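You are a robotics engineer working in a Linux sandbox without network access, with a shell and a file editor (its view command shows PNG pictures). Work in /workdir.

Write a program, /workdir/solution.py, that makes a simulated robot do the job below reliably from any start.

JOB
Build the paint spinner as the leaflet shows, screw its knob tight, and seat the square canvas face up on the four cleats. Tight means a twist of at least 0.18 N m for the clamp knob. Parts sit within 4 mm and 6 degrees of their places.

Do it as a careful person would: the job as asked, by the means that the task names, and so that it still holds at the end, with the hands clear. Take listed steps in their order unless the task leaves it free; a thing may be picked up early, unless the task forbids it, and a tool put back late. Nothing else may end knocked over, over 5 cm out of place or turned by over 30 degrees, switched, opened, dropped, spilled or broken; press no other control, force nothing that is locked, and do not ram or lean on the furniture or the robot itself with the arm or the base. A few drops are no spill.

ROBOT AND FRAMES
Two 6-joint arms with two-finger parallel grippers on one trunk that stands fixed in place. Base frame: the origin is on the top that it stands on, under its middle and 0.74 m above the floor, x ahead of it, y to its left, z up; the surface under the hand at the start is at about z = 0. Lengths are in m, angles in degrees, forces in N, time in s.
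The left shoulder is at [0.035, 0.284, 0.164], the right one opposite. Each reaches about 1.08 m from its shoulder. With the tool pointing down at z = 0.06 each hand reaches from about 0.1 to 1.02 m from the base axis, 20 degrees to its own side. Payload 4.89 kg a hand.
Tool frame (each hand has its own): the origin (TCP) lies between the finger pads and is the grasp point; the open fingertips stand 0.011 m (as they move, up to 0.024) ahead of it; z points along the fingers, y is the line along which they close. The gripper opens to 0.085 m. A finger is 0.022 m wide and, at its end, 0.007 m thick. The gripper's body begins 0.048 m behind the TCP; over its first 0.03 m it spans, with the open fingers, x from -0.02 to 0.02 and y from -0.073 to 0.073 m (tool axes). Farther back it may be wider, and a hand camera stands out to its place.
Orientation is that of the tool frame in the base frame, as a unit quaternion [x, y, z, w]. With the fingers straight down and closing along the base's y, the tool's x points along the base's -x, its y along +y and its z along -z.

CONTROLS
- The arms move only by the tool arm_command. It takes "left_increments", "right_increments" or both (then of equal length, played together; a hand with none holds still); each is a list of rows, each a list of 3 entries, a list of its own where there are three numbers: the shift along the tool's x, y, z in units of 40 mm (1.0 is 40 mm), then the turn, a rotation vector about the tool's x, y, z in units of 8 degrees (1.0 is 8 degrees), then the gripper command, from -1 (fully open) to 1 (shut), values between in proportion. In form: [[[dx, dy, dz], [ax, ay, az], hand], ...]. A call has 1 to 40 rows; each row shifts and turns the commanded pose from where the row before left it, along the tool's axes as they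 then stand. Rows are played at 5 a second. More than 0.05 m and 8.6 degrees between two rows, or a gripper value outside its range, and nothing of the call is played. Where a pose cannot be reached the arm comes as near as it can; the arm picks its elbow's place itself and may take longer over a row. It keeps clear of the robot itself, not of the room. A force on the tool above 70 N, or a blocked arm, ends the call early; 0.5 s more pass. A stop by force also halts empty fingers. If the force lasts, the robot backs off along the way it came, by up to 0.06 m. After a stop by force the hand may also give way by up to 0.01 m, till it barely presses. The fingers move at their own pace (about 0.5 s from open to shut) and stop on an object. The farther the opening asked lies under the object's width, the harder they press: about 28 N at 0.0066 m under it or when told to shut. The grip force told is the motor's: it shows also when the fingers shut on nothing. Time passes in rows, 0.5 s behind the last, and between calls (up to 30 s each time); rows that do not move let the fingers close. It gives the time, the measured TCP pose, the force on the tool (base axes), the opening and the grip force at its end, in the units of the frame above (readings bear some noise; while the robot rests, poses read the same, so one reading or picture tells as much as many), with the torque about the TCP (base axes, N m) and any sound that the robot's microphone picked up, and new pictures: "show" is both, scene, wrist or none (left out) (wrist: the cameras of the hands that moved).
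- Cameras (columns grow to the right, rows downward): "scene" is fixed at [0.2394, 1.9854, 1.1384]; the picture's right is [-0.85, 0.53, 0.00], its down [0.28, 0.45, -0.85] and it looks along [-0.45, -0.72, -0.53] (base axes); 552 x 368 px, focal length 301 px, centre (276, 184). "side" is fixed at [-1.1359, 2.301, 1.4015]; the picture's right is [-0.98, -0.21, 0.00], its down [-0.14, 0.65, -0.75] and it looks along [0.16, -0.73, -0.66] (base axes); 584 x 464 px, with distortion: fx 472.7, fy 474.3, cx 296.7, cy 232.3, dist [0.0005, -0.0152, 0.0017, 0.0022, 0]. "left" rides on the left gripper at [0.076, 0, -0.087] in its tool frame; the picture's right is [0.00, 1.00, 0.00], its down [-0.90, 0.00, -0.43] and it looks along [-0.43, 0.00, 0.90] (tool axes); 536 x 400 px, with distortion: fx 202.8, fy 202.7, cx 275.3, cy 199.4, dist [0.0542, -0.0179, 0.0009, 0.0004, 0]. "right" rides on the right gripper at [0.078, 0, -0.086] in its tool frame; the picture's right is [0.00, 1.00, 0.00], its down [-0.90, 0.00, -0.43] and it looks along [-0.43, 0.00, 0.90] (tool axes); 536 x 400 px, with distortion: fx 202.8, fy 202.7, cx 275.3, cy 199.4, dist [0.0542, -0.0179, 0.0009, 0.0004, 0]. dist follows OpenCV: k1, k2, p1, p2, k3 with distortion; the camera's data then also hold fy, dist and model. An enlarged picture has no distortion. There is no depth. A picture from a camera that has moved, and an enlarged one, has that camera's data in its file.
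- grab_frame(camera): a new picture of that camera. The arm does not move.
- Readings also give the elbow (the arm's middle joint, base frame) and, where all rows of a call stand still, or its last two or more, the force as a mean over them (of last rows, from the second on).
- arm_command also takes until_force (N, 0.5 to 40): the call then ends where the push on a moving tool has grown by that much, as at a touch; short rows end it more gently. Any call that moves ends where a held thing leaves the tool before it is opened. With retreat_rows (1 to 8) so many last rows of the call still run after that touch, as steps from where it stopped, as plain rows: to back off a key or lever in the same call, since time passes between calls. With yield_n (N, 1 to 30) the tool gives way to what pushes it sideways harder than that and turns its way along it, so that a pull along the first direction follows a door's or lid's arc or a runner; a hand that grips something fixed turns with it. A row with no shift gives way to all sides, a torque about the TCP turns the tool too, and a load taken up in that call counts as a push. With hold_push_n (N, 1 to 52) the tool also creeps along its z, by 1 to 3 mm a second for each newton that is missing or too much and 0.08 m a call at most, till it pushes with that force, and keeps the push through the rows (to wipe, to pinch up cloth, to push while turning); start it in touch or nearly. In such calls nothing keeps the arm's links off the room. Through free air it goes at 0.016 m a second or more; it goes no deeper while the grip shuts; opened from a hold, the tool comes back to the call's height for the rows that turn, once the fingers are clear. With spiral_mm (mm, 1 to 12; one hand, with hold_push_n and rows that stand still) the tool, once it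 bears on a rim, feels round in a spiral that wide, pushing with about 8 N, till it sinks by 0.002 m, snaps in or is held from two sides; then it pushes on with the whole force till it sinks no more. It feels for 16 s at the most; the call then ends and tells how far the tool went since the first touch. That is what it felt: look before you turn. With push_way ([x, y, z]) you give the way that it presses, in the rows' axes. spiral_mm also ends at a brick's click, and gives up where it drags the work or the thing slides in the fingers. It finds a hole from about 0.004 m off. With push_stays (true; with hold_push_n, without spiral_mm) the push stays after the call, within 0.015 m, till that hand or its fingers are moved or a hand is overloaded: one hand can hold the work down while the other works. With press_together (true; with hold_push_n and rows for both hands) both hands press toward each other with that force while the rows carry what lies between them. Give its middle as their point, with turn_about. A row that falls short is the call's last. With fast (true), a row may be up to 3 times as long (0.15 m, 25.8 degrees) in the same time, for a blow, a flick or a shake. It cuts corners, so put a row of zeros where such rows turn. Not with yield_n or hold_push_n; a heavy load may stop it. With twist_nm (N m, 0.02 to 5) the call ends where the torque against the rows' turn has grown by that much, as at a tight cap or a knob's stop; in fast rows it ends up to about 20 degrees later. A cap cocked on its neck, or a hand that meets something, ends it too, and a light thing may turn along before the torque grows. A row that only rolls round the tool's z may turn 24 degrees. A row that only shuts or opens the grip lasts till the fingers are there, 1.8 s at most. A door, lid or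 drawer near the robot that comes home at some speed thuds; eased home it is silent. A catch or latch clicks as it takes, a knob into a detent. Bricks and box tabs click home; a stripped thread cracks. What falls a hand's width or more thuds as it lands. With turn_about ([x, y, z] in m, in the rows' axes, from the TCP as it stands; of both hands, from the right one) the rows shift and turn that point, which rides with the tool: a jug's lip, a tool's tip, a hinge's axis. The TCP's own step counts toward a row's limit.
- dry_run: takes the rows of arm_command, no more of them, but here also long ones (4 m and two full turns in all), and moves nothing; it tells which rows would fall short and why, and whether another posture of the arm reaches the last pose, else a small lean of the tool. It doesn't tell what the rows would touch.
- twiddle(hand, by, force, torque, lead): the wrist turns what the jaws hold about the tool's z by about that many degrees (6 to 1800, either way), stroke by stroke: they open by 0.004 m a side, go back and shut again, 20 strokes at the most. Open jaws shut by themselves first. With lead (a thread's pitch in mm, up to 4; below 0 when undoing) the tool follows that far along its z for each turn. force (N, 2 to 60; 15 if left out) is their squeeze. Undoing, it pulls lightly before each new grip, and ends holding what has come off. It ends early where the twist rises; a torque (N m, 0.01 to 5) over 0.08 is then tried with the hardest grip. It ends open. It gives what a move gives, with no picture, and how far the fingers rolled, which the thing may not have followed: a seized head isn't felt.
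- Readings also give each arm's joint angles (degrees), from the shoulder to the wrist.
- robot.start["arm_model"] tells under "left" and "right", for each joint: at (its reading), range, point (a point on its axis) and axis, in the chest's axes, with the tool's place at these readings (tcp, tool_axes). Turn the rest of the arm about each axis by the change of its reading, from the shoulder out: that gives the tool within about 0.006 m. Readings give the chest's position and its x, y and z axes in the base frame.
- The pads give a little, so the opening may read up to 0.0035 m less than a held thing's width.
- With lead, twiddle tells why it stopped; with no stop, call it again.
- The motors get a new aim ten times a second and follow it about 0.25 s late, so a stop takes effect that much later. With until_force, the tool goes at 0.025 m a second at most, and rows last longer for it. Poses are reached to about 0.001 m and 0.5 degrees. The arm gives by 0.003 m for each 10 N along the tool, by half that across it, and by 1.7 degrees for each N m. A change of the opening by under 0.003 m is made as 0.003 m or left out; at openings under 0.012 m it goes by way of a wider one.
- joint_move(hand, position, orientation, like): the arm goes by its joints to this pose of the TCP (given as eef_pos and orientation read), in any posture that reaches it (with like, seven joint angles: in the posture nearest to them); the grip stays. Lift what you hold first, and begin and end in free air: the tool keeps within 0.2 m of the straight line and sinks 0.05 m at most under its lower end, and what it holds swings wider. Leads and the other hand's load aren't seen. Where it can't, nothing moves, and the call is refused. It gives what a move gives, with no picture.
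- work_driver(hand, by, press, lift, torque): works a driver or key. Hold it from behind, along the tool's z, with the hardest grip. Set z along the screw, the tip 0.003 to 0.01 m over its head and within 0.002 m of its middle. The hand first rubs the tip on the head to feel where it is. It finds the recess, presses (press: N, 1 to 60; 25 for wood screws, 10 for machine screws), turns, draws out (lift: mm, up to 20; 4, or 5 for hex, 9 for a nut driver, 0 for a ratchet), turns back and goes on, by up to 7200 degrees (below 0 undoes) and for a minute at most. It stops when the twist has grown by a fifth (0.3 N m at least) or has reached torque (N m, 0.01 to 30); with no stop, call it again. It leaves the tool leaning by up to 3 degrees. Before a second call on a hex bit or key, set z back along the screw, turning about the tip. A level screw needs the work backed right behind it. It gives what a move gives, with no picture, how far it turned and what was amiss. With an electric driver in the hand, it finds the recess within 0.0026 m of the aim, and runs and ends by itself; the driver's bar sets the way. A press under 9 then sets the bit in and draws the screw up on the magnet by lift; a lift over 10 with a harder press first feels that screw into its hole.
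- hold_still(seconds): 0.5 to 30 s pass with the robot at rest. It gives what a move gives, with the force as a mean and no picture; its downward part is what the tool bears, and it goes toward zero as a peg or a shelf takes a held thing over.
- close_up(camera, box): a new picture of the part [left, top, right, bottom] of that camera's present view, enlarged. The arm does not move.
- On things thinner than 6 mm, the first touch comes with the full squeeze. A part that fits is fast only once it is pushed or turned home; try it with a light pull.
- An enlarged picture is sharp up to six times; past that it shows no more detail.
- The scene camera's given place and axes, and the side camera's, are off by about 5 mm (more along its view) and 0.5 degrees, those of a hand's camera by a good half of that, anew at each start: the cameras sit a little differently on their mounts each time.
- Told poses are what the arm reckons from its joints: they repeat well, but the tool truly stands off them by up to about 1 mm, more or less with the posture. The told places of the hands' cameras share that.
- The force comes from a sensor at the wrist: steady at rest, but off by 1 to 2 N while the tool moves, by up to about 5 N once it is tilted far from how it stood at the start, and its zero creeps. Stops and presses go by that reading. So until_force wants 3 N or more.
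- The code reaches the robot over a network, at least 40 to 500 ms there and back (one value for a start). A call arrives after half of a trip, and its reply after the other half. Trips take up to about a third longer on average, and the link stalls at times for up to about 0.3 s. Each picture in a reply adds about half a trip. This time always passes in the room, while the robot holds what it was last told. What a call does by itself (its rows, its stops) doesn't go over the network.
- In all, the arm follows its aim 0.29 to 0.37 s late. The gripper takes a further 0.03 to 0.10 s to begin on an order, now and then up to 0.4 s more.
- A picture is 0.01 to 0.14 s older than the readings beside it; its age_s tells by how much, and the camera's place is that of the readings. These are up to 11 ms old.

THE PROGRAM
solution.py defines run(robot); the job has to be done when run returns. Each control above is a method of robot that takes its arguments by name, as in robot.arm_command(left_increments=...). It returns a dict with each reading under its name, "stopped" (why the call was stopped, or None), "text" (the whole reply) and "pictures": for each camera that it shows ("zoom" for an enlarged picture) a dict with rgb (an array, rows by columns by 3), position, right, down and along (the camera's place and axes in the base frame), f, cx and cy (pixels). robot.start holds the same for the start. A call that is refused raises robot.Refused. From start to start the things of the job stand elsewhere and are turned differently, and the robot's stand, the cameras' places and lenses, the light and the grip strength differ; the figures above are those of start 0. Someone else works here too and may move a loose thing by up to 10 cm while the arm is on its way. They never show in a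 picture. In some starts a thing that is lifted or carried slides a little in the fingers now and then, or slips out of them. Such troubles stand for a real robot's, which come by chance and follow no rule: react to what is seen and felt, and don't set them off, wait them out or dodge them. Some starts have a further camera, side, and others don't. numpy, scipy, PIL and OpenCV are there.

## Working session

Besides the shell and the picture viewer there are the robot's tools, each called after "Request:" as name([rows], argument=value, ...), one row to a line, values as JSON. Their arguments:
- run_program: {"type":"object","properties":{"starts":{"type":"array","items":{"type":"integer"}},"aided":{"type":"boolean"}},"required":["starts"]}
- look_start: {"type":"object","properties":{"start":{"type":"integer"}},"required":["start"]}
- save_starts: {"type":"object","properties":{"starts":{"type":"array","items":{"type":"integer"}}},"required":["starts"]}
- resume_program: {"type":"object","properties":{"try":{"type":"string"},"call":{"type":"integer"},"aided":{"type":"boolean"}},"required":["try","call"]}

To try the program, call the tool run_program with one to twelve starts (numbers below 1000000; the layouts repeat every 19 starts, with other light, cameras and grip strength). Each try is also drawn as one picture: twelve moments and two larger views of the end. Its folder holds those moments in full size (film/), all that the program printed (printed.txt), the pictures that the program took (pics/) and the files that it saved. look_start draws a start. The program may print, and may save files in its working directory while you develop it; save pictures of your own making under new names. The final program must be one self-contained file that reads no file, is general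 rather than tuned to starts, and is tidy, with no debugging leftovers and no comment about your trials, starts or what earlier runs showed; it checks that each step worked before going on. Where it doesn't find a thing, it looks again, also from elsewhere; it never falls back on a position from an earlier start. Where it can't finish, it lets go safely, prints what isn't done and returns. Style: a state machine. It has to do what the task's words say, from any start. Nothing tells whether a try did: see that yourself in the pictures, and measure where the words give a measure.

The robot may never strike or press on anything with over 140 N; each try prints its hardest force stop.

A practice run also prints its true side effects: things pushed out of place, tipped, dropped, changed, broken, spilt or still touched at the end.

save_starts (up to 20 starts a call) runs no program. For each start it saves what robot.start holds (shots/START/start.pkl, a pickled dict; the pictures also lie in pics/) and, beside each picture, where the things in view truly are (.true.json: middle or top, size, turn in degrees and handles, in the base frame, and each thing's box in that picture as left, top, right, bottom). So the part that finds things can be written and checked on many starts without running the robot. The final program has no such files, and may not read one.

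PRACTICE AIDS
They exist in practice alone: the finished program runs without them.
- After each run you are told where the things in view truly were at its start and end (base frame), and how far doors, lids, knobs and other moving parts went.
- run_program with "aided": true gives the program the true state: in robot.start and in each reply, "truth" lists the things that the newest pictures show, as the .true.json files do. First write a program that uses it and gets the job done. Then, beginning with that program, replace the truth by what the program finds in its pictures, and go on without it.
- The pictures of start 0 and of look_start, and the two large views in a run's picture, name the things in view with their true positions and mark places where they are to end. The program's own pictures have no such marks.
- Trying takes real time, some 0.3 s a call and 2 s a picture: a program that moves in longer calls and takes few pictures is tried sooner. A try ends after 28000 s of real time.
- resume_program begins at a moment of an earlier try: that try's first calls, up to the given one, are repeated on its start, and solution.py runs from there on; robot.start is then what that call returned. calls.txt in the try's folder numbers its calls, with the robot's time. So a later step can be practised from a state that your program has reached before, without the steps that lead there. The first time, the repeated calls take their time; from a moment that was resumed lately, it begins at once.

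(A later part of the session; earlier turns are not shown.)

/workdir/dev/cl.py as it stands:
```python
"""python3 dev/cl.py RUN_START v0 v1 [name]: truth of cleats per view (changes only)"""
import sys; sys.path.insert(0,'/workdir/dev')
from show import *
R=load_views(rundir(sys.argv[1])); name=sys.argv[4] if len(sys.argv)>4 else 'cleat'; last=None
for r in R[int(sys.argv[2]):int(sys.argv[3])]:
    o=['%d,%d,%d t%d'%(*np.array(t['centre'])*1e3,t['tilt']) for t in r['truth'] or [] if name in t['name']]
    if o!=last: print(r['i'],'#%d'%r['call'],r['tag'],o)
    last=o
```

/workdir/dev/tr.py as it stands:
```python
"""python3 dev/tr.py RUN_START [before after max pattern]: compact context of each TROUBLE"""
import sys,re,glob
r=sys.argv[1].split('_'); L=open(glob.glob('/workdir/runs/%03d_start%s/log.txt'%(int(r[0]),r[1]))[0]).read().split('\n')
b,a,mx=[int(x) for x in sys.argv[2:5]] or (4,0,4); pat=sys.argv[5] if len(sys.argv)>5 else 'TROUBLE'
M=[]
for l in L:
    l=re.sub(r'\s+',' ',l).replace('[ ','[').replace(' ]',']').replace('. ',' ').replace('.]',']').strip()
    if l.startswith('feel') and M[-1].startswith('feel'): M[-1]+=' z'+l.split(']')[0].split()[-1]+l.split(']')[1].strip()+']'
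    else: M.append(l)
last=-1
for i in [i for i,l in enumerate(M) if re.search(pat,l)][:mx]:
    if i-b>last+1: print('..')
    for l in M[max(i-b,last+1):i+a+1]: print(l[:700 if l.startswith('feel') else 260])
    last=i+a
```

```bash
cd /workdir && export OMP_NUM_THREADS=1 OPENBLAS_NUM_THREADS=1; python3 dev/cl.py 40_10 94 99 | cut -c1-420; python3 dev/show.py 40_10:96,97,98 3x520; cat dev/show.py; cat dev/trace.py | head -120
```

```text
94 #337 is_seated ['367,35,100 t0', '465,-64,100 t0', '365,-62,100 t0', '467,33,100 t0']
98 #361 locate ['367,35,100 t0', '465,-64,100 t0', '366,-62,100 t0', '467,33,100 t0']
"""python3 dev/show.py RUN kinds|v1,v2 [cols width] -> /tmp/m.png with fitted outlines"""
import sys; sys.path.insert(0,'/workdir/dev')
from data import *
def events(run):
    f=open(os.path.join(run,'events.pkl'),'rb'); out=[]
    while True:
        try: out.append(pickle.load(f))
        except Exception: return out
def scene_of(S,sn):
    sc=S.Scene()
    if sn['board'] is not None: sc.board.pose=sc.leaflets.pose=sn['board']; sc.room.pose=S.upright(sn['board'][:3,3])
    for p,T in zip(sc.parts,sn['poses']): p.pose=T
    sc.seats={sc.parts[k]:s for k,s in sn['seats'].items()}; sc.spinner=sn['spinner']
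    return sc
def rundir(r): return glob.glob('/workdir/runs/%03d_start%s'%(int(r.split('_')[0]),r.split('_')[1]))[0]
if __name__=='__main__':
    S=source(); ims=[]; cols,w=4,400
    for a in sys.argv[1:]:
        if ':' not in a: cols,w=map(int,a.split('x')); continue
        run,sel=a.split(':'); sel=sel.split(','); R=load_views(rundir(run))
        for e in events(rundir(run)):
            if 'v0' not in e or e['kind']=='sweep' and 'sweep' not in sel and not any(x.isdigit() for x in sel): continue
            for i in range(e['v0'],e['v1']) or [e['v1']-1]:
                if e['kind'] in sel or str(i) in sel:
                    v=make_view(S,R[i]); im=bgr(v); sc=scene_of(S,e['after']); s0=scene_of(S,e['before'])
                    P=[sc.parts.index(p) for p in sc.seats] if e['kind']=='locate' else [e['part']] if e['part'] is not None else []
                    for k in P:
                        if sc.parts[k].pose is not None: draw_outline(S,im,v,sc.parts[k].shape,sc.parts[k].pose)
                        elif s0.parts[k].pose is not None: draw_outline(S,im,v,sc.parts[k].shape,s0.parts[k].pose,(255,0,255))
                    ims.append(label(im,'%s v%d %s %.2f'%(run,i,e['kind'],e['share'])))
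    cv2.imwrite('/tmp/m.png',mont(ims,cols,w))
NAMES={'foot':'spinner foot','bearing':'thrust bearing','hub':'spinner hub','washer':'brass washer','knob':'clamp knob','cleat':'canvas cleat','canvas':'square canvas'}
FITS=[]; EV=open('events.pkl','wb')
_fit=Fit.__init__
def fit_init(self,*a,**k): _fit(self,*a,**k); FITS.append(self.share)
Fit.__init__=fit_init
def vs(part):
    if part.pose is None: return part.name+' None'
    L=[t for t in TRUTH.get('last',[]) if t['name']==NAMES.get(part.name,part.name)]
    o='%s %s t%.0f y%.0f'%(part.name,(part.middle*1e3).round(1),tilt_of(part.pose),yaw_of(part.pose))
    if L:
        t=min(L,key=lambda t:norm(t['centre']-part.middle)); o+=' | err %s t%s y%s'%(((part.middle-t['centre'])*1e3).round(1),t['tilt'],t['yaw'])
    return o
def snap(sc,arms): return dict(board=sc.board.pose,poses=[p.pose for p in sc.parts],seats={sc.parts.index(p):s for p,s in sc.seats.items()},spinner=sc.spinner,arms={a.name:dict(corr=a.camera.correction,tool=a.tool,aim=a.aim,q=a.joints,width=a.width,load=a.load and sc.parts.index(a.load),grip=a.grip) for a in arms})
def wrap_look(name):
    f=getattr(Lookout,name); static=isinstance(Lookout.__dict__[name],staticmethod)
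    def g(self,*a,**k):
        TAG[0]=name; del FITS[:]; sc=self.scene; r='EXC'; n0=NV[0]; before=snap(sc,self.arms)
        part=next((x for x in a if x in sc.parts),None)
        if name=='gauge': part=a[0].load; g0=a[0].grip
        if name in('locate','calibrate'): part=sc.hub if sc.hub in sc.seats else sc.foot
        try: r=f(*a,**k) if static else f(self,*a,**k); return r
        finally:
            x=''
            if name=='gauge': x='d %s r %s w %.1f'%(((apply(a[0].grip,part.shape.middle)-apply(g0,part.shape.middle))*1e3).round(1),turn_vector(a[0].grip[:3,:3]@g0[:3,:3].T).round(1),a[0].width*1e3)
            if part: log('   ',name,'v%d'%(NV[0]-1),'sh %.2f'%max(FITS+[0]),r if isinstance(r,(bool,np.bool_,str)) else '',vs(part),x)
            pickle.dump(dict(kind=name,v0=n0,v1=NV[0],part=part and sc.parts.index(part),before=before,after=snap(sc,self.arms),share=max(FITS+[0]),result=r if isinstance(r,(bool,np.bool_,str)) else None),EV); EV.flush()
    setattr(Lookout,name,g)
for n in('sweep','calibrate','inspect','gauge','locate','is_seated'): wrap_look(n)
def wrap_state(name):
    f=getattr(Job,name)
    def g(self):
        log(name.upper(),self.to_do[0].shape.name if self.to_do else '','#%d'%NC[0],'t%.0f'%self.rig.readings['time_s'],'cpu%.0f'%time.process_time())
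        pickle.dump(dict(kind=name.upper(),call=NC[0],done=[LEAFLET.index(s) for s in self.done],origin=self.origin,before=snap(self.scene,self.rig.arms)),EV); EV.flush()
        try: r=f(self)
        except Trouble as t: log('TROUBLE',name,t); raise
        except Exception: log(traceback.format_exc()); raise
        if name=='plan' and r is State.APPROACH: log('    plan',self.arm.name,'detour' if self.detour else '','cost %.1f+%.1f lean %d/%d w %d'%(self.pick.cost,self.put.cost,lean_of(self.pick.there.tool),lean_of(self.put.there.tool),self.grasp_plan.width*1e3),self.pick.there.q.round(),self.put.there.q.round())
        if name=='survey': log('    ',[(p.name,None if p.pose is None else ((p.middle*1e3).round().astype(int).tolist(),int(tilt_of(p.pose)))) for p in self.scene.parts if p not in self.scene.seats])
        return r
    setattr(Job,name,g)
for s in State:
    if s not in(State.END,State.DECIDE): wrap_state(s.name.lower())
_feel=Arm.feel
def feel(self,goal):
    f=_feel(self,goal); log('      feel',(self.tool[:3,3]*1e3).round(1),f); return f
Arm.feel=feel
_fh=Lookout.find_hole
def find_hole(self,arm,goal):
    TAG[0]='hole'; del FITS[:]; g=_fh(self,arm,goal); log('    hole v%d'%(NV[0]-1),'sh %.2f'%max(FITS),(g[:3,3]*1e3).round(1),'moved',((g-goal)[:2,3]*1e3).round(1),'out',unit((goal-self.scene.spinner)[:2,3]).round(2)); return g
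Lookout.find_hole=find_hole
```

View /tmp/m.png

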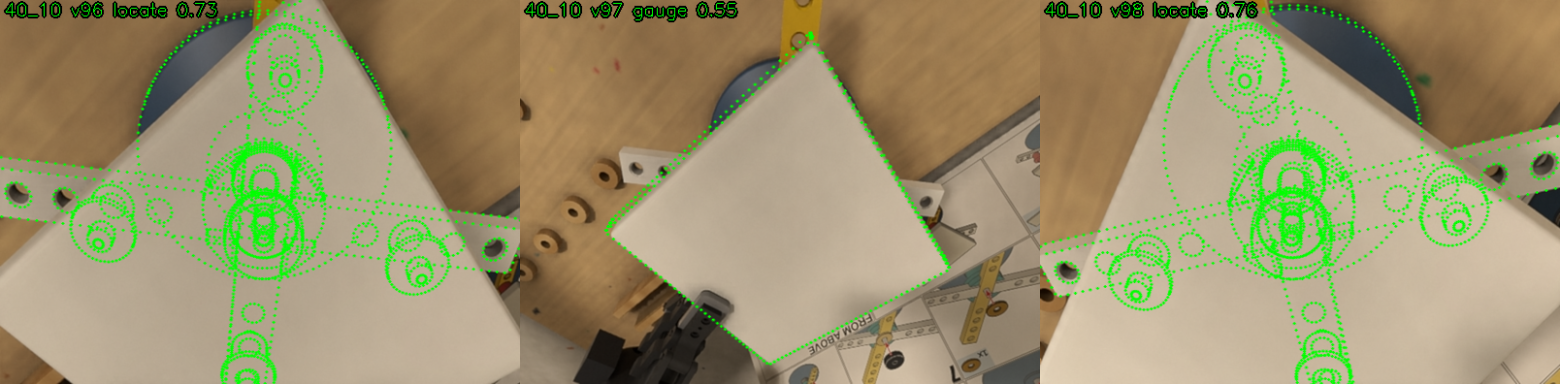

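```bash
cd /workdir && export OMP_NUM_THREADS=1 OPENBLAS_NUM_THREADS=1; grep -n "SURVEY cleat #369" runs/040_start10/log.txt; awk '/SURVEY cleat #369/{f=1} f' runs/040_start10/log.txt | grep -v feel | cut -c1-260 | head -60; python3 dev/show.py 40_10:97 1x1000
```

```text
278:SURVEY cleat #369 t790 cpu39
SURVEY cleat #369 t790 cpu39
     [('cleat', ([474, -7, 32], 104)), ('cleat', None), ('cleat', None), ('cleat', None), ('canvas', ([440, -238, 85], 89))]
PLAN cleat #413 t857 cpu40
TROUBLE plan there is no way to take hold of the cleat
RECOVER cleat #413 t857 cpu44
SURVEY cleat #413 t857 cpu44
     [('cleat', ([476, 1, 44], 0)), ('cleat', None), ('cleat', None), ('cleat', None), ('canvas', ([440, -238, 85], 89))]
PLAN cleat #457 t923 cpu45
    plan right  cost 2.7+0.0 lean 0/0 w 10 [  32.   22.  104.  126.   90. -105.] [ 42.  13. 107. 120.  90.  -4.]
APPROACH cleat #457 t923 cpu46
    inspect v140 sh 0.66 False cleat None 
TROUBLE approach the cleat is not where it was
RECOVER cleat #461 t934 cpu47
SURVEY cleat #461 t934 cpu47
     [('cleat', ([476, 0, 43], 0)), ('cleat', ([473, -36, 35], 105)), ('cleat', None), ('cleat', None), ('canvas', ([440, -238, 85], 89))]
PLAN cleat #506 t1003 cpu48
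    plan left  cost 2.5+0.0 lean 0/0 w 10 [ 32.  22. 104. 127.  90. -10.] [ 30.  14. 105. 119.  90. -14.]
APPROACH cleat #506 t1003 cpu50
    inspect v160 sh 0.60 False cleat None 
TROUBLE approach the cleat is not where it was
RECOVER cleat #510 t1010 cpu50
PLAN cleat #510 t1010 cpu50
TROUBLE plan there is no way to take hold of the cleat
RECOVER cleat #510 t1010 cpu54
SURVEY cleat #510 t1010 cpu54
     [('cleat', ([476, 1, 43], 0)), ('cleat', ([472, -18, 34], 60)), ('cleat', None), ('cleat', None), ('canvas', ([440, -239, 85], 89))]
PLAN cleat #554 t1079 cpu55
    plan right  cost 4.0+0.0 lean 0/0 w 10 [ 32.  22. 104. 126.  90.  85.] [ 42.  13. 107. 120.  90.   6.]
APPROACH cleat #554 t1079 cpu56
    inspect v180 sh 0.60 False cleat None 
TROUBLE approach the cleat is not where it was
RECOVER cleat #558 t1086 cpu57
PLAN cleat #558 t1086 cpu57
TROUBLE plan there is no way to take hold of the cleat
RECOVER cleat #558 t1086 cpu65
SURVEY cleat #558 t1086 cpu65
     [('cleat', ([476, 0, 43], 0)), ('cleat', ([471, -35, 34], 105)), ('cleat', None), ('cleat', None), ('canvas', ([440, -238, 85], 89))]
PLAN cleat #603 t1164 cpu67
    plan left  cost 4.4+0.0 lean 0/0 w 10 [ 32.  22. 104. 127.  90. 171.] [ 30.  14. 105. 119.  90. -13.]
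APPROACH cleat #603 t1164 cpu68
  #605 arm_com left {} [0.4784, 0.001, 0.1226] F [5.4, 2.7, 2.3] w 0.0296  ['heard: thud']
    inspect v200 sh 0.74 False cleat [ 503.9 -136.8   18.7] t80 y-79 | err [-0.1 -0.8 -2.3] t80 y22.0 
TROUBLE approach the cleat is not where it was
RECOVER cleat #607 t1175 cpu69
PLAN cleat #607 t1175 cpu69
TROUBLE plan there is no way to take hold of the cleat
RECOVER cleat #607 t1175 cpu76
PLAN cleat #607 t1175 cpu76
TROUBLE plan there is no way to take hold of the cleat
RECOVER cleat #607 t1175 cpu79
SURVEY cleat #607 t1175 cpu79
     [('cleat', ([504, -137, 20], 79)), ('cleat', ([325, -114, 20], 83)), ('cleat', ([492, 10, 33], 0)), ('cleat', ([490, 40, 33], 0)), ('canvas', ([440, -239, 85], 90))]
PLAN cleat #627 t1217 cpu81
    plan right  cost 3.6+1.0 lean 19/19 w 27 [ 23.  25. 106. 130.  70. -94.] [ 42.   8. 124. 152.  91.   1.]
APPROACH cleat #627 t1217 cpu83
    inspect v210 sh 0.20 False cleat None 
TROUBLE approach the cleat is not where it was
RECOVER cleat #631 t1226 cpu83
PLAN cleat #631 t1226 cpu83
    plan left  cost 6.2+2.4 lean 40/40 w 27 [ 33.  43.  72.  77. 102. -15.] [ 35.  38.  70.  70. 102. -15.]
```

View /tmp/m.png

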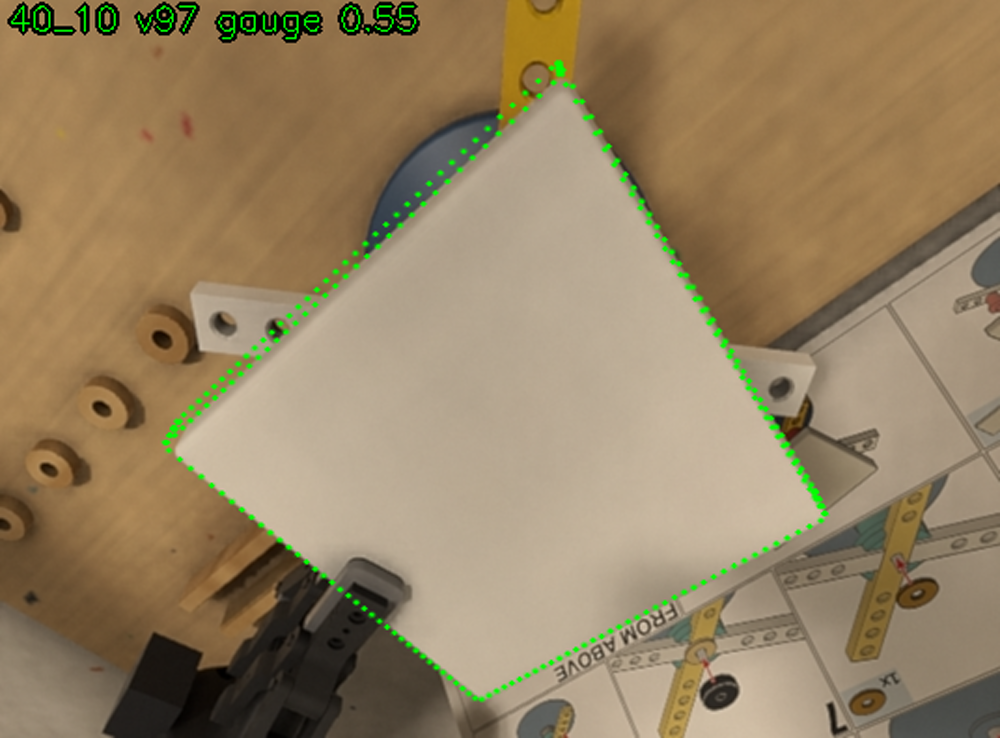

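```bash
cd /workdir && export OMP_NUM_THREADS=1 OPENBLAS_NUM_THREADS=1; for s in 15 17; do python3 dev/tr.py 40_$s 12 14 1 "spinner is not where" | cut -c1-250; done
```

```text
..
inspect v26 sh 0.81 True hub [227.2 419.1 38.7] t0 y5 | err [-0.8 0.1 -0.3] t0 y-85.0
GRASP hub #70 t155 cpu20
#72 arm_com left {'until_force': 5} [0.2308, 0.4169, 0.0474] F [-0.5, -1.0, 0.2] w 0.0765
#74 arm_com left {'until_force': 12} [0.2305, 0.4167, 0.1171] F [1.0, -1.0, -0.8] w 0.058
CARRY hub #74 t168 cpu20
gauge v27 sh 0.80 hub [226.3 418.6 107.3] t1 y6 | err [-0.7 -0.4 0.3] t0 y-85.0 d [0.1 -0.6 0.7] r [-0 -0.2 -0.1] w 58.0
INSERT hub #76 t173 cpu20
locate v28 sh 0.37 foot [302 42.6 36.9] t0 y135 | err [-1 0.6 -0.1] t0 y-73.0
gauge v29 sh 0.83 hub [302.6 41.9 141.8] t0 y-45 | err [-1.4 -0.1 -0.2] t1 y-135.0 d [-0.3 -0.7 0.3] r [0 0.4 -0] w 58.0
#83 arm_com left {'until_force': 9, 'yield_n': 1.5} [0.3037, 0.038, 0.0824] F [0.4, -0.4, -0.8] w 0.058
CHECK hub #85 t188 cpu20
locate v30 sh 0.16 EXC foot [302 42.6 36.9] t0 y135 | err [-1 0.6 -0.1] t0 y-73.0
TROUBLE check the spinner is not where it was
RECOVER hub #86 t188 cpu20
SURVEY hub #86 t188 cpu20
[('hub', ([308, 52, 58], 0)), ('lower arm', ([295, 330, 15], 0)), ('upper arm', ([337, 320, 15], 0)), ('washer', ([195, -114, 19], 0)), ('knob', ([53, -81, 8], 0)), ('cleat', ([344, -290, 33], 0)), ('cleat', ([435, 27, 33], 0)), ('cleat', ([330, -207
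AUDIT hub #130 t285 cpu49
locate v49 sh 0.86 foot [303 42.7 37] t0 y135 | err [0 0.7 0] t0 y-73.0
is_seated v50 sh 0.80 True hub [303.1 42.2 72.6] t0 y135 | err [0.1 0.2 -0.4] t0 y-135.0
PLAN lower arm #133 t306 cpu50
plan left cost 2.7+0.0 lean 0/0 w 22 [-0 -17 156 138 90 -90] [40 9 119 128 90 -5]
APPROACH lower arm #133 t306 cpu50
inspect v51 sh 0.70 True lower arm [294 330.1 15.1] t0 y90 | err [-1 0.1 0.1] t0 y-90.0
GRASP lower arm #137 t317 cpu50
#139 arm_com left {'until_force': 5} [0.2935, 0.2866, 0.0349] F [0.1, -0.7, -0.6] w 0.0315
#141 arm_com left {'until_force': 12} [0.2932, 0.2866, 0.0755] F [-0.1, -0.2, -2.1] w 0.022
CARRY lower arm #141 t327 cpu50
..
inspect v27 sh 0.46 True hub [151 236.6 27] t59 y-124 | err [1 -0.4 0] t59 y-125.0
GRASP hub #73 t140 cpu22
#75 arm_com right {'until_force': 5} [0.1464, 0.2382, 0.0363] F [1.3, -0.3, 1.6] w 0.076
#77 arm_com right {'until_force': 12} [0.1066, 0.2351, 0.105] F [0.7, 0.2, 1.2] w 0.0576
CARRY hub #77 t153 cpu22
gauge v28 sh 0.69 hub [110.1 232.8 95.7] t59 y-126 | err [0.1 -1.2 0.7] t60 y-125.0 d [1.2 -0.3 -1.1] r [-2.4 -1.2 1.5] w 57.6
INSERT hub #79 t159 cpu22
locate v29 sh 0.48 foot [437.1 -62 37] t0 y140 | err [-0.9 -1 -0] t0 y-91.0
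gauge v30 sh 0.77 hub [438.2 -60.6 142.1] t2 y-130 | err [-0.8 -0.6 0.1] t2 y-130.0 d [-0.6 0.5 0.4] r [-1.5 -0.9 -0.8] w 57.6
#86 arm_com right {'until_force': 9, 'yield_n': 1.5} [0.4412, -0.0555, 0.0804] F [0.1, -0.5, -1.6] w 0.0576
CHECK hub #88 t172 cpu22
locate v31 sh 0.00 EXC foot [437.1 -62 37] t0 y140 | err [-0.9 -1 -0] t0 y-91.0
TROUBLE check the spinner is not where it was
RECOVER hub #89 t172 cpu22
SURVEY hub #89 t172 cpu22
TROUBLE survey the hub was not found
RECOVER hub #134 t256 cpu46
AUDIT hub #134 t256 cpu46
locate v50 sh 0.84 foot [438 -61.4 37] t0 y140 | err [-0 -0.4 0] t0 y-91.0
is_seated v51 sh 0.79 True hub [437.9 -61.1 72.3] t0 y140 | err [-0.1 -0.1 -0.7] t0 y-130.0
PLAN lower arm #137 t275 cpu46
plan left cost 0.1+0.0 lean 0/0 w 22 [18 1 142 143 90 -72] [39 28 92 120 90 -1]
APPROACH lower arm #137 t275 cpu46
inspect v52 sh 0.67 True lower arm [345.5 229.3 15.1] t0 y90 | err [0.5 -0.7 0.1] t0 y-90.0
GRASP lower arm #140 t281 cpu47
#142 arm_com left {'until_force': 5} [0.3453, 0.1865, 0.0349] F [-0.3, 0.6, 1.0] w 0.0403
#144 arm_com left {'until_force': 12} [0.3451, 0.1866, 0.0753] F [0.2, -0.4, 1.1] w 0.022
```

```bash
cd /workdir && cat src/g_plan.py
```

```text
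# ---------------------------------------------------------------------------------------- planning

FAR = 0.03                          # gaps wider than this need not be known
TRAVEL_FLOOR = 0.085                # the hands travel above every loose part
HAND_SPHERES = np.array([(0, side * y, z, r) for side in (-1, 1) for y, z, r in ((30, 0, 30), (38, -40, 38), (33, -80, 42))]
                        + [(82, 0, -98, 26), (50, 0, -118, 22), (-33, 0, -100, 36)]) * MM
PARKS = [np.array([swivel, lift, bend, lift + bend, 90.0, -15.0])
         for swivel in (-25, -50, -75, -105, 10, 45, 80) for lift, bend in ((-22, 80), (-36, 100), (-18, 50))]
SIDEWAYS_EXIT = 0.035               # how far the fingers draw back off the canvas before they rise
OVERLOOKS = ((0.22, 20), (0.28, 20), (0.28, 0), (0.3, 40))       # distance from the spinner, pitch


class Space:
    """A set of things to keep clear of."""

    def __init__(self, things):
        solids = [(solid, thing.pose) for thing in things for solid in thing.shape.solids]
        self.planes = [solid.planes @ inverse(place) for solid, place in solids]
        self.low, self.high = (np.array([bound(apply(place, solid.corners), 0) for solid, place in solids]).reshape(-1, 3)
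                               for bound in (np.min, np.max))

    def gap(self, points, radii=0.0):
        radii = np.broadcast_to(radii, len(points))
        gap, pad = FAR, FAR + radii.max()
        for k in np.flatnonzero(np.all((self.low < points.max(0) + pad) & (self.high > points.min(0) - pad), axis=1)):
            near = np.all((points > self.low[k] - pad) & (points < self.high[k] + pad), axis=1)
            if near.any():
                gap = min(gap, ((points[near] @ self.planes[k][:, :3].T + self.planes[k][:, 3]).max(1) - radii[near]).min())
        return gap


def sphere_gap(a, b):
    return (cdist(a[:, :3], b[:, :3]) - a[:, 3:] - b[:, 3]).min()


def hand_points(tool, opening):
    return apply(tool, np.vstack([fingers_at(tool, opening).shape.skin, WRIST.skin]))


class Posture:
    """An arm at certain joint angles, as spheres."""

    def __init__(self, arm, q):
        self.arm, self.q, self.tool = arm, q, arm.model.forward(q)
        self.branch = 1 if q[4] >= 0 else -1
        self.inner, self.outer = arm.model.spheres(q)
        self.hand = np.c_[apply(self.tool, HAND_SPHERES[:, :3]), HAND_SPHERES[:, 3]]
        self.spheres = np.vstack([self.inner, self.outer, self.hand])

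    @staticmethod
    def at(arm, tool, branch=1):
        """The posture for a pose of the tool, or None if there is none that steers well."""
        q = arm.model.solve(tool, branch)
        return Posture(arm, q) if q is not None and 11 < abs(q[4]) < 165 else None

    @staticmethod
    def of(arm):
        return Posture.at(arm, arm.aim, arm.branch) or Posture(arm, arm.joints)

    def shifted(self, by):
        return Posture.at(self.arm, shifted(self.tool, by), self.branch)

    def room(self, space):
        """How far the links keep clear of the space, and the arm of itself."""
        links = np.vstack([self.inner[10:], self.outer])
        return min(sphere_gap(np.vstack([self.outer[9:], self.hand]), self.inner[:21]) - 0.018,
                   sphere_gap(np.vstack([self.outer[-4:], self.hand]), self.outer[:9]),
                   space.gap(links[:, :3], links[:, 3]))

    def is_clear(self, space):
        return self.room(space) > 0.012

    def meets(self, other, margin=0.024):
        return sphere_gap(self.spheres, other.spheres) < margin

    def steps_to(self, other):
        return max(np.abs(other.q - self.q).max() / 6, norm(other.tool[:3, 3] - self.tool[:3, 3]) / 0.028)

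    @property
    def strain(self):
        """How awkward it is: near a joint's limit, folded up, stretched out, singular or across."""
        bend, wrist, roll = self.q[2], abs(self.q[4]), abs(self.q[5])
        return (max(bend - 143, 0) / 10 + max(55 - bend, 0) / 25 + max(30 - wrist, wrist - 150, 0) / 8
                + max(roll - 140, 0) / 20 + roll / 600 + 3 * max(-self.arm.model.side * self.tool[1, 3] - 0.1, 0))


class Router:
    """Finds the way of an arm, with what it holds, from one pose in free air to another."""

    chance = np.random.default_rng(0)

    def __init__(self, scene, arm):
        self.arm = arm
        self.space = Space(scene.obstacles(arm.load))
        self.load = apply(arm.grip, arm.load.shape.skin) if arm.load else np.zeros((1, 3))

    def body(self, tool):
        return np.vstack([hand_points(tool, self.arm.width), apply(tool, self.load)])

    def slacks(self, posture, other):
        """By how much each gap is wider than a travelling arm needs; the first two are to the robot."""
        yield sphere_gap(posture.spheres, other.spheres) - 0.021
        load = np.insert(apply(posture.tool, self.load[::7]), 3, 0.02, axis=1)
        yield sphere_gap(load, np.vstack([other.spheres, posture.inner, posture.outer[:16]]))
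        yield posture.room(self.space) - 0.01
        body = self.body(posture.tool)
        yield body[:, 2].min() - TRAVEL_FLOOR
        yield self.space.gap(body) - 0.018

    def has_room(self, posture, other):
        return min(itertools.islice(self.slacks(posture, other), 2)) > 0.002

    def viewpoint(self, tool):
        """The posture for a place to look from, if there is room for it."""
        posture = Posture.at(self.arm, tool)
        return posture if posture and posture.is_clear(self.space) and self.space.gap(self.body(tool)) > 0.015 else None

    def stops(self, start, goal):
        """Postures by way of which the arm might go: over both ends, and scattered between them."""
        for end, height in itertools.product((start, goal), (0.03, 0.06, 0.1, 0.15, 0.22)):
            yield end.shifted(height * UP)
            yield end.shifted(0.5 * height * UP + self.chance.normal(0, 0.05, 3))
            yield end.shifted(0.2 * height * UP + self.chance.normal(0, 0.03, 3))
        for spread in np.linspace(5, 40, 60):
            q = self.chance.normal(start.q + (goal.q - start.q) * self.chance.uniform(0, 1, 6), spread)
            q[3] = q[1] + q[2] + self.chance.normal(0, spread)
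            yield Posture.at(self.arm, shifted(self.arm.model.forward(q), 0.06 * UP), np.sign(q[4]))

    def route(self, start, goal, other):
        """Postures that lead from start to goal past the other arm's posture, or None."""
        ends = [(end, np.fromiter(self.slacks(end, other), float) - MM) for end in (start, goal)]

        def allows(posture):
            """Close to an end the gaps may be as narrow as they are there."""
            least = np.min([slacks + 0.5 * max(np.abs(posture.hand - end.hand)[:, :2].max() - 0.015, 0)
                            for end, slacks in ends], axis=0).clip(max=0)
            return (self.arm.model.solve(posture.tool, posture.branch) is not None
                    and all(slack > bound for slack, bound in zip(self.slacks(posture, other), least)))

        def leg(a, b):
            angles = np.linspace(a.q, b.q, int(a.steps_to(b)) + 2)
            if all(allows(Posture(self.arm, angles[k])) for k in sorted(range(1, len(angles) - 1), key=lambda k: k % 3)):
                return [Posture(self.arm, q) for q in angles]
            return None

        direct = leg(start, goal)
        if direct:
            return direct
        ahead = [goal] + [stop for stop in self.stops(start, goal) if stop and allows(stop)]
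        ways, way, length = [], [start], 0.0
        while goal in ahead:
            ways += [(length + way[-1].steps_to(stop) + 2, stop, way) for stop in ahead]
            ways.sort(key=lambda option: -option[0] - option[1].steps_to(goal))
            onward = None
            while not onward:
                if not ways:
                    return None
                length, stop, way = ways.pop()
                onward = stop in ahead and leg(way[-1], stop)
            way = way + onward
            ahead.remove(stop)
        return way


class Hold(NamedTuple):
    """A way to hold a part, in millimetres in its frame."""
    width: float
    height: float                   # of the point between the pads
    lowest: float                   # how low the fingertips may go
    pitches: tuple                  # how far the hand may lean from the part's axis
    cost: float = 0.0
    along: float = 0.0              # where along an arm
    depth: float = 10.0             # how far the fingertips go past the point at most


SHALLOW, STEEP = (0, 10, 20, 30, 40, 50), (0, 10, 20, 30, 40, 50, 60, 75, 90, 105, 120)
ARM_HOLDS = [Hold(22, 6, 1.8, SHALLOW[:3], cost, side * x) for side in (-1, 1) for x, cost in ((43, 0), (58, 1), (79, 3))]
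HOLDS = {BEARING: [Hold(31, 5, 1.8, SHALLOW)], KNOB: [Hold(35, 10, 2.5, SHALLOW)],
         WASHER: [Hold(31, 2, -2, SHALLOW), Hold(31, 3, 1.2, SHALLOW, 2)],
         HUB: [Hold(58, 29, 17, STEEP), Hold(8, 53, 44, STEEP, 1.5)], LOWER_ARM: ARM_HOLDS, UPPER_ARM: ARM_HOLDS,
         CLEAT: [Hold(27, 36.3, 23, STEEP), Hold(27, 36.3, 23, STEEP, 0.8, depth=5), Hold(10, 43, 39.3, SHALLOW, 2.5)]}


class Grasp(NamedTuple):
    tool: np.ndarray                # in the part's frame
    width: float
    cost: float
    leeway: float = 0.003           # by how much the fingers may close otherwise than to the width


def grasp_at(point, closing, fingers, depth, width, cost, aside=0.0):
    """The grasp that has this point between the pads, `depth` behind the fingertips."""
    axes = np.column_stack([np.cross(closing, fingers), closing, fingers])
    return Grasp(pose(point - axes @ (aside, 0, fingertip_reach(width) - depth), axes), width, cost)


def corner_offset(pitch):
    """Leaning fingers hold a low thing so far off their middle, toward their lowest corner."""
    return -np.sign(pitch) * np.interp(abs(pitch), (0, 20, 30, 40), (0, 5, 5.5, 8.5))


def grasps(part):
    """The grasps in which a part keeps its pose as the fingers close."""
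    if part.shape is CANVAS:
        top = max((heading(a) for a in range(0, 360, 90)), key=lambda way: part.pose[2, :3] @ way)
        return [grasp_at(CANVAS.middle + 0.065 * top + along * np.cross(UP, top), side * UP,
                         turn((0, 0, lean)) @ -top, 0.009, 0.017, abs(lean) / 40 + 30 * abs(along))
                for lean in range(-45, 46, 15) for side in (-1, 1) for along in (0, -0.015, 0.015)]
    level = azimuth_of(np.cross(part.pose[2, :3], UP))
    azimuths = (-90, 90) if part.shape in ARMS else level + np.arange(0, 360, 15)
    found = []
    for hold, azimuth in itertools.product(HOLDS[part.shape], azimuths):
        for pitch in sorted({side * pitch for pitch in hold.pitches for side in (-1, 1)}):
            room, lean = hold.height - hold.lowest, np.radians(abs(pitch))
            aside = corner_offset(pitch) * (room < 10)
            depth = min((room - (11 - abs(aside)) * np.sin(lean)) / max(np.cos(lean), 0.01), hold.depth)
            if depth > 0:
                found.append(grasp_at(np.array([hold.along, 0, hold.height]) * MM, heading(azimuth),
                                      turn(pitch * heading(azimuth)) @ -UP, depth * MM, hold.width * MM,
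                                      hold.cost + abs(pitch) / (15 if room < 10 else 60), aside * MM))
    return found


def pinches(part):
    """Rough grasps from any side, close to the ground, good for moving a part out of a tight spot."""
    azimuths = yaw_of(part.pose) + np.arange(0, 360, 180 if part.shape in ARMS else 20)
    found = []
    for azimuth, pitch, roll in itertools.product(azimuths, range(-45, 46, 15), (0, -12, 12)):
        axes = turn(roll * heading(azimuth)) @ tool_down(azimuth, pitch)
        across = (part.corners - part.middle) @ axes[:, 1]
        grasp = grasp_at(part.middle + axes[:, 1] * (across.max() + across.min()) / 2, axes[:, 1], axes[:, 2], 0,
                         np.ptp(across), abs(roll) / 6 + 50 * np.ptp(across), corner_offset(pitch) * MM)
        lowest = min(fingers_at(grasp.tool, grasp.width + spare).corners[:, 2].min() for spare in (-0.015, 0.009))
        tool = shifted(grasp.tool, UP * (part.corners[:, 2].min() + 0.002 - lowest))
        found.append(grasp._replace(tool=inverse(part.pose) @ tool, leeway=grasp.width - 0.007))
    return [grasp for grasp in found if grasp.width < 0.075]


def lean_of(tool):
    return angle_between(tool[:3, 2], -UP)


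def lean_cost(tool):
    lean = lean_of(tool)
    return lean / 25 + (lean / 45) ** 2


class Reach(NamedTuple):
    """How a hand comes in to a pose: from `hover` straight to `there`, with its fingers so far apart."""
    cost: float
    there: Posture
    hover: Posture
    opening: float


class Planner:
    """Chooses the arm, the grasp and the postures with which to take a part to one of some goals."""

    def __init__(self, scene, part, shunned=()):
        self.scene, self.part, self.shunned = scene, part, shunned
        self.everything = Space(scene.obstacles(part))
        self.fixed = Space([scene.room, scene.board] + [thing for thing in scene.seats if thing is not part])
        self.loose = Space([scene.mast, scene.leaflets] + scene.known(part, *scene.seats))
        self.screens = [scene.mast, scene.leaflets] + scene.known(part, *scene.seats)

    def reach(self, arm, tool, back, openings, branch=1):
        postures = [Posture.at(arm, shifted(tool, k * back), branch) for k in (0, 1)]
        if not all(posture and posture.is_clear(self.everything) for posture in postures):
            return None
        cost = max(p.strain for p in postures) + lean_cost(tool)
        cost += sum(3 for hand, old in self.shunned if hand is arm and norm(turn_vector((inverse(old) @ tool)[:3, :3])) < 25
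                    and norm(old[:3, 3] - tool[:3, 3]) < 0.04)
        options = []
        for rank, opening in enumerate(openings):
            points = hand_points(tool, opening)
            gap = min(self.loose.gap(points + k * back) for k in (0, 0.3, 0.65, 1))
            if gap > 0.003 and min(self.fixed.gap(points + k * back) for k in (0, 0.5, 1)) > 0.001:
                options.append(Reach(cost + 0.7 * rank + 4 * max(1 - gap / 0.014, 0) ** 2, *postures, opening))
                if gap > 0.009:
                    break
        if not options:
            return None
        above = postures[1].shifted(0.07 * UP) or postures[1]
        for rank, park in enumerate(self.scene.parks[arm.other]):
            gap = min(sphere_gap(posture.spheres, park.spheres) for posture in (above, *postures))
            if gap > 0.024:
                best = min(options, key=lambda option: option.cost)
                return best._replace(cost=best.cost + 0.5 * (rank > 0) + (gap < 0.034))
        return None

    def sees(self, reach, point):
        eye = (reach.hover.tool @ reach.hover.arm.camera.mount)[:3, 3]
        return not any(screen.hides([point], eye, 0.008) for screen in self.screens if screen.distance([point])[0] > 0.009)

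    def pick(self, arm, grasp):
        tool = self.part.pose @ grasp.tool
        if lean_of(tool) > 62 or not Posture.at(arm, tool) or self.fixed.gap(hand_points(tool, grasp.width)) < 0.3 * MM:
            return None
        tip = apply(tool, (0, 0, fingertip_reach(grasp.width)))
        rise = self.part.corners[:, 2].max() - tip[2] + 0.03
        openings = [min(grasp.width + spare, FULL_OPENING) for spare in (0.018, 0.009)]
        for way in [UP] + [-tool[:3, 2]] * (lean_of(tool) > 5):
            reach = self.reach(arm, tool, way * rise / max(way[2], 0.7), openings)
            if reach and abs(way @ tool[:3, 1]) < 0.12:
                return reach._replace(cost=reach.cost + grasp.cost + 5 * (not self.sees(reach, self.part.middle)))
        return None

    def put(self, arm, grip, width, goals, rise, budget=np.inf):
        """The best way to bring the part, held at `grip`, down onto one of the goals."""
        tools = [goal @ inverse(grip) for goal in goals]
        level_canvas = self.part.shape is CANVAS and tilt_of(goals[0]) < 45
        branches = (1, -1) if level_canvas else (1,)
        options = [(self.skew_cost(goal, tool), Posture.at(arm, tool, branch))
                   for goal, tool in zip(goals, tools) for branch in branches if self.skew_cost(goal, tool) < budget]
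        best = None
        for skew, posture in sorted((o for o in options if o[1]), key=lambda o: round(o[0] + o[1].strain, 1)):
            if skew + posture.strain + lean_cost(posture.tool) + 0.1 > budget:
                break
            reach = self.reach(arm, posture.tool, rise * UP, [width + 0.01], posture.branch)
            if reach and skew + reach.cost < budget and (not level_canvas or self.watch_posts(reach)):
                budget = skew + reach.cost
                best = reach._replace(cost=budget)
        return best

    def overlooks(self):
        """Postures in which a hand's camera overlooks the spinner, with their lines of sight, the best first."""
        middle, found = self.scene.spinner[:3, 3] + 0.1 * UP, []
        for arm in self.scene.parks:
            router = Router(self.scene, arm)
            for (rank, (distance, pitch)), yaw in itertools.product(enumerate(OVERLOOKS), range(0, 360, 20)):
                posture = router.viewpoint(pose(middle, tool_down(yaw, pitch)) @ pose((-0.042, 0, -distance)))
                if posture:
                    eye = apply(posture.tool, arm.camera.mount[:3, 3])
                    sight = np.c_[np.linspace(eye, middle, 8), np.linspace(0, 0.07, 8)][:-2]
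                    found.append((0.5 * rank + posture.strain, posture, sight))
        return [option[1:] for option in sorted(found, key=lambda option: option[0])]

    def watch_posts(self, put):
        """Where the other hand can watch while this one puts the canvas down and draws back sideways."""
        away = self.reach(put.there.arm, put.there.tool @ pose(-SIDEWAYS_EXIT * UP), 0.04 * UP, [put.opening], put.there.branch)
        busy = away and np.vstack([posture.spheres for posture in (put.there, put.hover, away.there, away.hover)])
        return [posture for posture, sight in self.overlooks if away and posture.arm is not put.there.arm
                and sphere_gap(sight, busy) > 0 and sphere_gap(posture.spheres, busy) > 0.03]

    def skew_cost(self, goal, tool):
        """A cleat is aimed best with the fingers closing along the cross's arm, which swings aside but cannot slide."""
        askew = abs(wrap(azimuth_of(goal[:3, 3] - self.scene.spinner[:3, 3]) - azimuth_of(tool[:3, 1]), 180))
        return max(askew - 8, 0) / 15 if self.part.shape is CLEAT else 0.0

    def transfer(self, choice, goals, rise, budget):
        """The grasp of this choice and the two reaches that cost least, or None."""
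        options = [(grasp.cost + lean_cost(self.part.pose @ grasp.tool) + lean_cost(goals[0] @ grasp.tool), grasp)
                   for grasp in choice if goals and lean_of(goals[0] @ grasp.tool) < 92]
        best = None
        for least, grasp in sorted(options, key=lambda option: option[0]):
            if least + 0.4 > budget:
                break
            for arm in self.scene.parks:
                pick = self.pick(arm, grasp)
                put = pick and self.put(arm, inverse(grasp.tool), grasp.width, goals, rise, budget - pick.cost)
                if put:
                    best, budget = (grasp, pick, put), pick.cost + put.cost
        return best

    def stations(self):
        """Ways for one hand to come down over the knob while the other straddles an end of the cross, the best first."""
        spinner, options = self.scene.spinner, []
        over_knob = apply(spinner, (0, 0, 0.092 + fingertip_reach(0.035)))
        for arm in self.scene.parks:
            rolls = [pose(over_knob, tool_down(yaw)) for yaw in range(0, 360, 20)]
            workers = list(filter(None, (self.reach(arm, tool, 0.07 * UP, [0.05]) for tool in rolls)))
            swept = [worker.there.shifted(z * UP) for worker in workers for z in (-0.008, 0.03, 0.07)]
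            for azimuth, pitch, lean in itertools.product(range(0, 360, 90), (35, 45, 60), range(-30, 31, 15)):
                end = spinner @ upright(0.107 * heading(azimuth) + 0.072 * UP, azimuth) @ pose(rotation=turn((lean, 0, 0)))
                tool = end @ pose(-0.005 * UP, tool_down(180, pitch)) @ pose(-0.023 * UP)
                helper = workers and self.reach(arm.other, tool, -0.05 * tool[:3, 2], [0.045])
                if not helper:
                    continue
                gap = min(sphere_gap(helper.there.spheres, posture.spheres) for posture in swept if posture)
                free = [worker for worker in workers if not helper.hover.meets(worker.hover)]
                if gap > 0.005 and free:
                    worker = min(free, key=lambda worker: worker.cost)
                    options.append((worker.cost + helper.cost + abs(lean) / 15 + 2 * (gap < 0.02), worker, helper))
        return [option[1:] for option in sorted(options, key=lambda option: option[0])]
```

```bash
cd /workdir; export OMP_NUM_THREADS=1 OPENBLAS_NUM_THREADS=1; python3 dev/tr.py 40_14 7 22 1 "no free way" | cut -c1-230; python3 dev/tr.py 40_16 4 7 2 "did not go onto" | cut -c1-330
```

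```text
..
plan right cost 0.6+8.7 lean 0/90 w 17 [2 -9 126 117 90 -88] [74 39 94 43 154 -90]
APPROACH canvas #326 t711 cpu32
inspect v92 sh 0.98 True canvas [439.5 -284.2 84.3] t90 y-90 | err [-0.5 0.8 -0.7] t90 y-90.0
GRASP canvas #330 t719 cpu32
#333 arm_com right {'until_force': 5} [0.44, -0.27, 0.1656] F [0.2, -0.1, 0.4] w 0.0344
#335 arm_com right {'until_force': 12} [0.4396, -0.2697, 0.215] F [0.3, -0.3, -0.9] w 0.0173
CARRY canvas #335 t729 cpu32
TROUBLE carry there is no free way to the spinner for both hands
RECOVER canvas #335 t729 cpu39
#336 hold_st right {'seconds': 1.0} [0.4396, -0.2698, 0.2156] F [0.2, -0.2, -0.9] w 0.0173
CARRY canvas #336 t737 cpu39
TROUBLE carry there is no free way to the spinner for both hands
RECOVER canvas #336 t737 cpu45
#337 hold_st right {'seconds': 1.0} [0.4396, -0.2698, 0.2156] F [0.1, 0.0, -0.9] w 0.0167
CARRY canvas #337 t745 cpu45
TROUBLE carry there is no free way to the spinner for both hands
RECOVER canvas #337 t745 cpu51
#338 hold_st right {'seconds': 1.0} [0.4396, -0.2698, 0.2156] F [0.4, -0.2, -0.9] w 0.0167
SET_ASIDE canvas #338 t753 cpu51
#340 arm_com right {'until_force': 4} [0.4405, -0.2699, 0.1657] F [0.7, -0.5, 0.8] w 0.0167 TOUCH
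RECOVER canvas #342 t761 cpu51
PLAN canvas #342 t761 cpu51
plan left cost 1.0+8.1 lean 0/90 w 17 [52 45 53 98 90 -38] [53 9 147 66 -100 -90]
APPROACH canvas #342 t761 cpu51
inspect v93 sh 0.91 True canvas [438.1 -284.8 84.4] t90 y-90 | err [-1.9 0.2 -0.6] t90 y-90.0
GRASP canvas #346 t774 cpu52
#350 arm_com left {'until_force': 5} [0.4388, -0.2843, 0.1655] F [0.7, 0.2, -0.6] w 0.0344
#352 arm_com left {'until_force': 12} [0.4384, -0.2842, 0.2152] F [0.0, 0.7, -1.3] w 0.0167
CARRY canvas #352 t786 cpu52
#354 joint_m left {'hand': 'left'} [0.3209, -0.1986, 0.4462] F [-5.1, 1.8, 2.9] w 0.0167
..
locate v75 sh 0.61 hub [326.1 -9.2 72.8] t0 y7 | err [1.1 -0.2 -0.2] t0 y6.0
gauge v76 sh 0.80 cleat [319.6 58.2 134.6] t1 y6 | err [0.6 -0.8 -0.4] t0 y102.0 d [-0.1 0.1 0.2] r [-0.3 -0.4 0.1] w 26.5
hole v77 sh 0.86 [317.8 58.8 78] moved [0.3 -0.5] out [-0.12 0.99]
feel [313 59.3 140.3] [0.51 1.56 0.04] z139.1[0.03 1.87 -0.15] z137.9[0.14 1.09 0.19] z137[0.76 0.89 0.24] z136[0.51 1.21 0.36] z136.1[0.4 1.28 0.31] z135[0.28 1.19 0.1] z133.9[0.67 2.38 1.85]
TROUBLE insert the cleat did not go onto its seat
RECOVER cleat #285 t686 cpu36
#286 hold_st right {'seconds': 1.0} [0.3646, -0.4148, 0.5231] F [0.5, 0.9, -0.1] w 0.0373
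CARRY cleat #286 t688 cpu36
gauge v78 sh 0.79 cleat [317.8 58.6 134.5] t0 y6 | err [0.8 -0.4 0.5] t0 y102.0 d [0.1 0.3 0.1] r [-0 0.1 0] w 26.5
INSERT cleat #288 t689 cpu36
locate v79 sh 0.63 hub [325.9 -9.6 72.8] t0 y7 | err [0.9 -0.6 -0.2] t0 y6.0
gauge v80 sh 0.81 cleat [318 57.4 134.4] t0 y7 | err [1 -0.6 0.4] t0 y103.0 d [0 -0.3 -0] r [0 -0 -0] w 26.5
..
locate v86 sh 0.70 hub [324.7 -8.7 72.8] t0 y7 | err [-0.3 0.3 -0.2] t0 y6.0
gauge v87 sh 0.94 cleat [333.7 -78.2 134.5] t0 y7 | err [-0.3 0.8 -0.5] t0 y32.0 d [0.2 -0.1 -0.4] r [-0.1 0.2 -0] w 26.5
hole v88 sh 0.00 [333.3 -77.1 78] moved [0 0] out [0.13 -0.99]
feel [340.1 -76.8 139.6] [1.12 -1.04 0.45] z138.3[0.9 -0.75 0.53] z137.3[1.15 -0.92 0.81] z136.6[1.04 -0.93 0.83] z135.4[1.09 -0.66 0.57] z134.2[1.28 -0.71 0.66] z133.7[1.54 -1.23 2.16]
TROUBLE insert the cleat did not go onto its seat
RECOVER cleat #334 t766 cpu40
#335 hold_st right {'seconds': 1.0} [0.3396, -0.0769, 0.1589] F [1.7, -0.6, 0.0] w 0.0265
CARRY cleat #335 t768 cpu40
gauge v89 sh 0.94 cleat [333.3 -77.4 133.5] t0 y7 | err [-0.7 0.6 -0.5] t0 y32.0 d [0 0 -0] r [-0 -0.1 -0] w 26.5
INSERT cleat #337 t769 cpu40
locate v90 sh 0.71 hub [324.8 -8.3 72.8] t0 y7 | err [-0.2 0.7 -0.2] t0 y6.0
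gauge v91 sh 0.94 cleat [333.3 -77.4 133.5] t0 y7 | err [-0.7 0.6 -0.5] t0 y32.0 d [0 0 -0] r [-0 -0 -0] w 26.5
```

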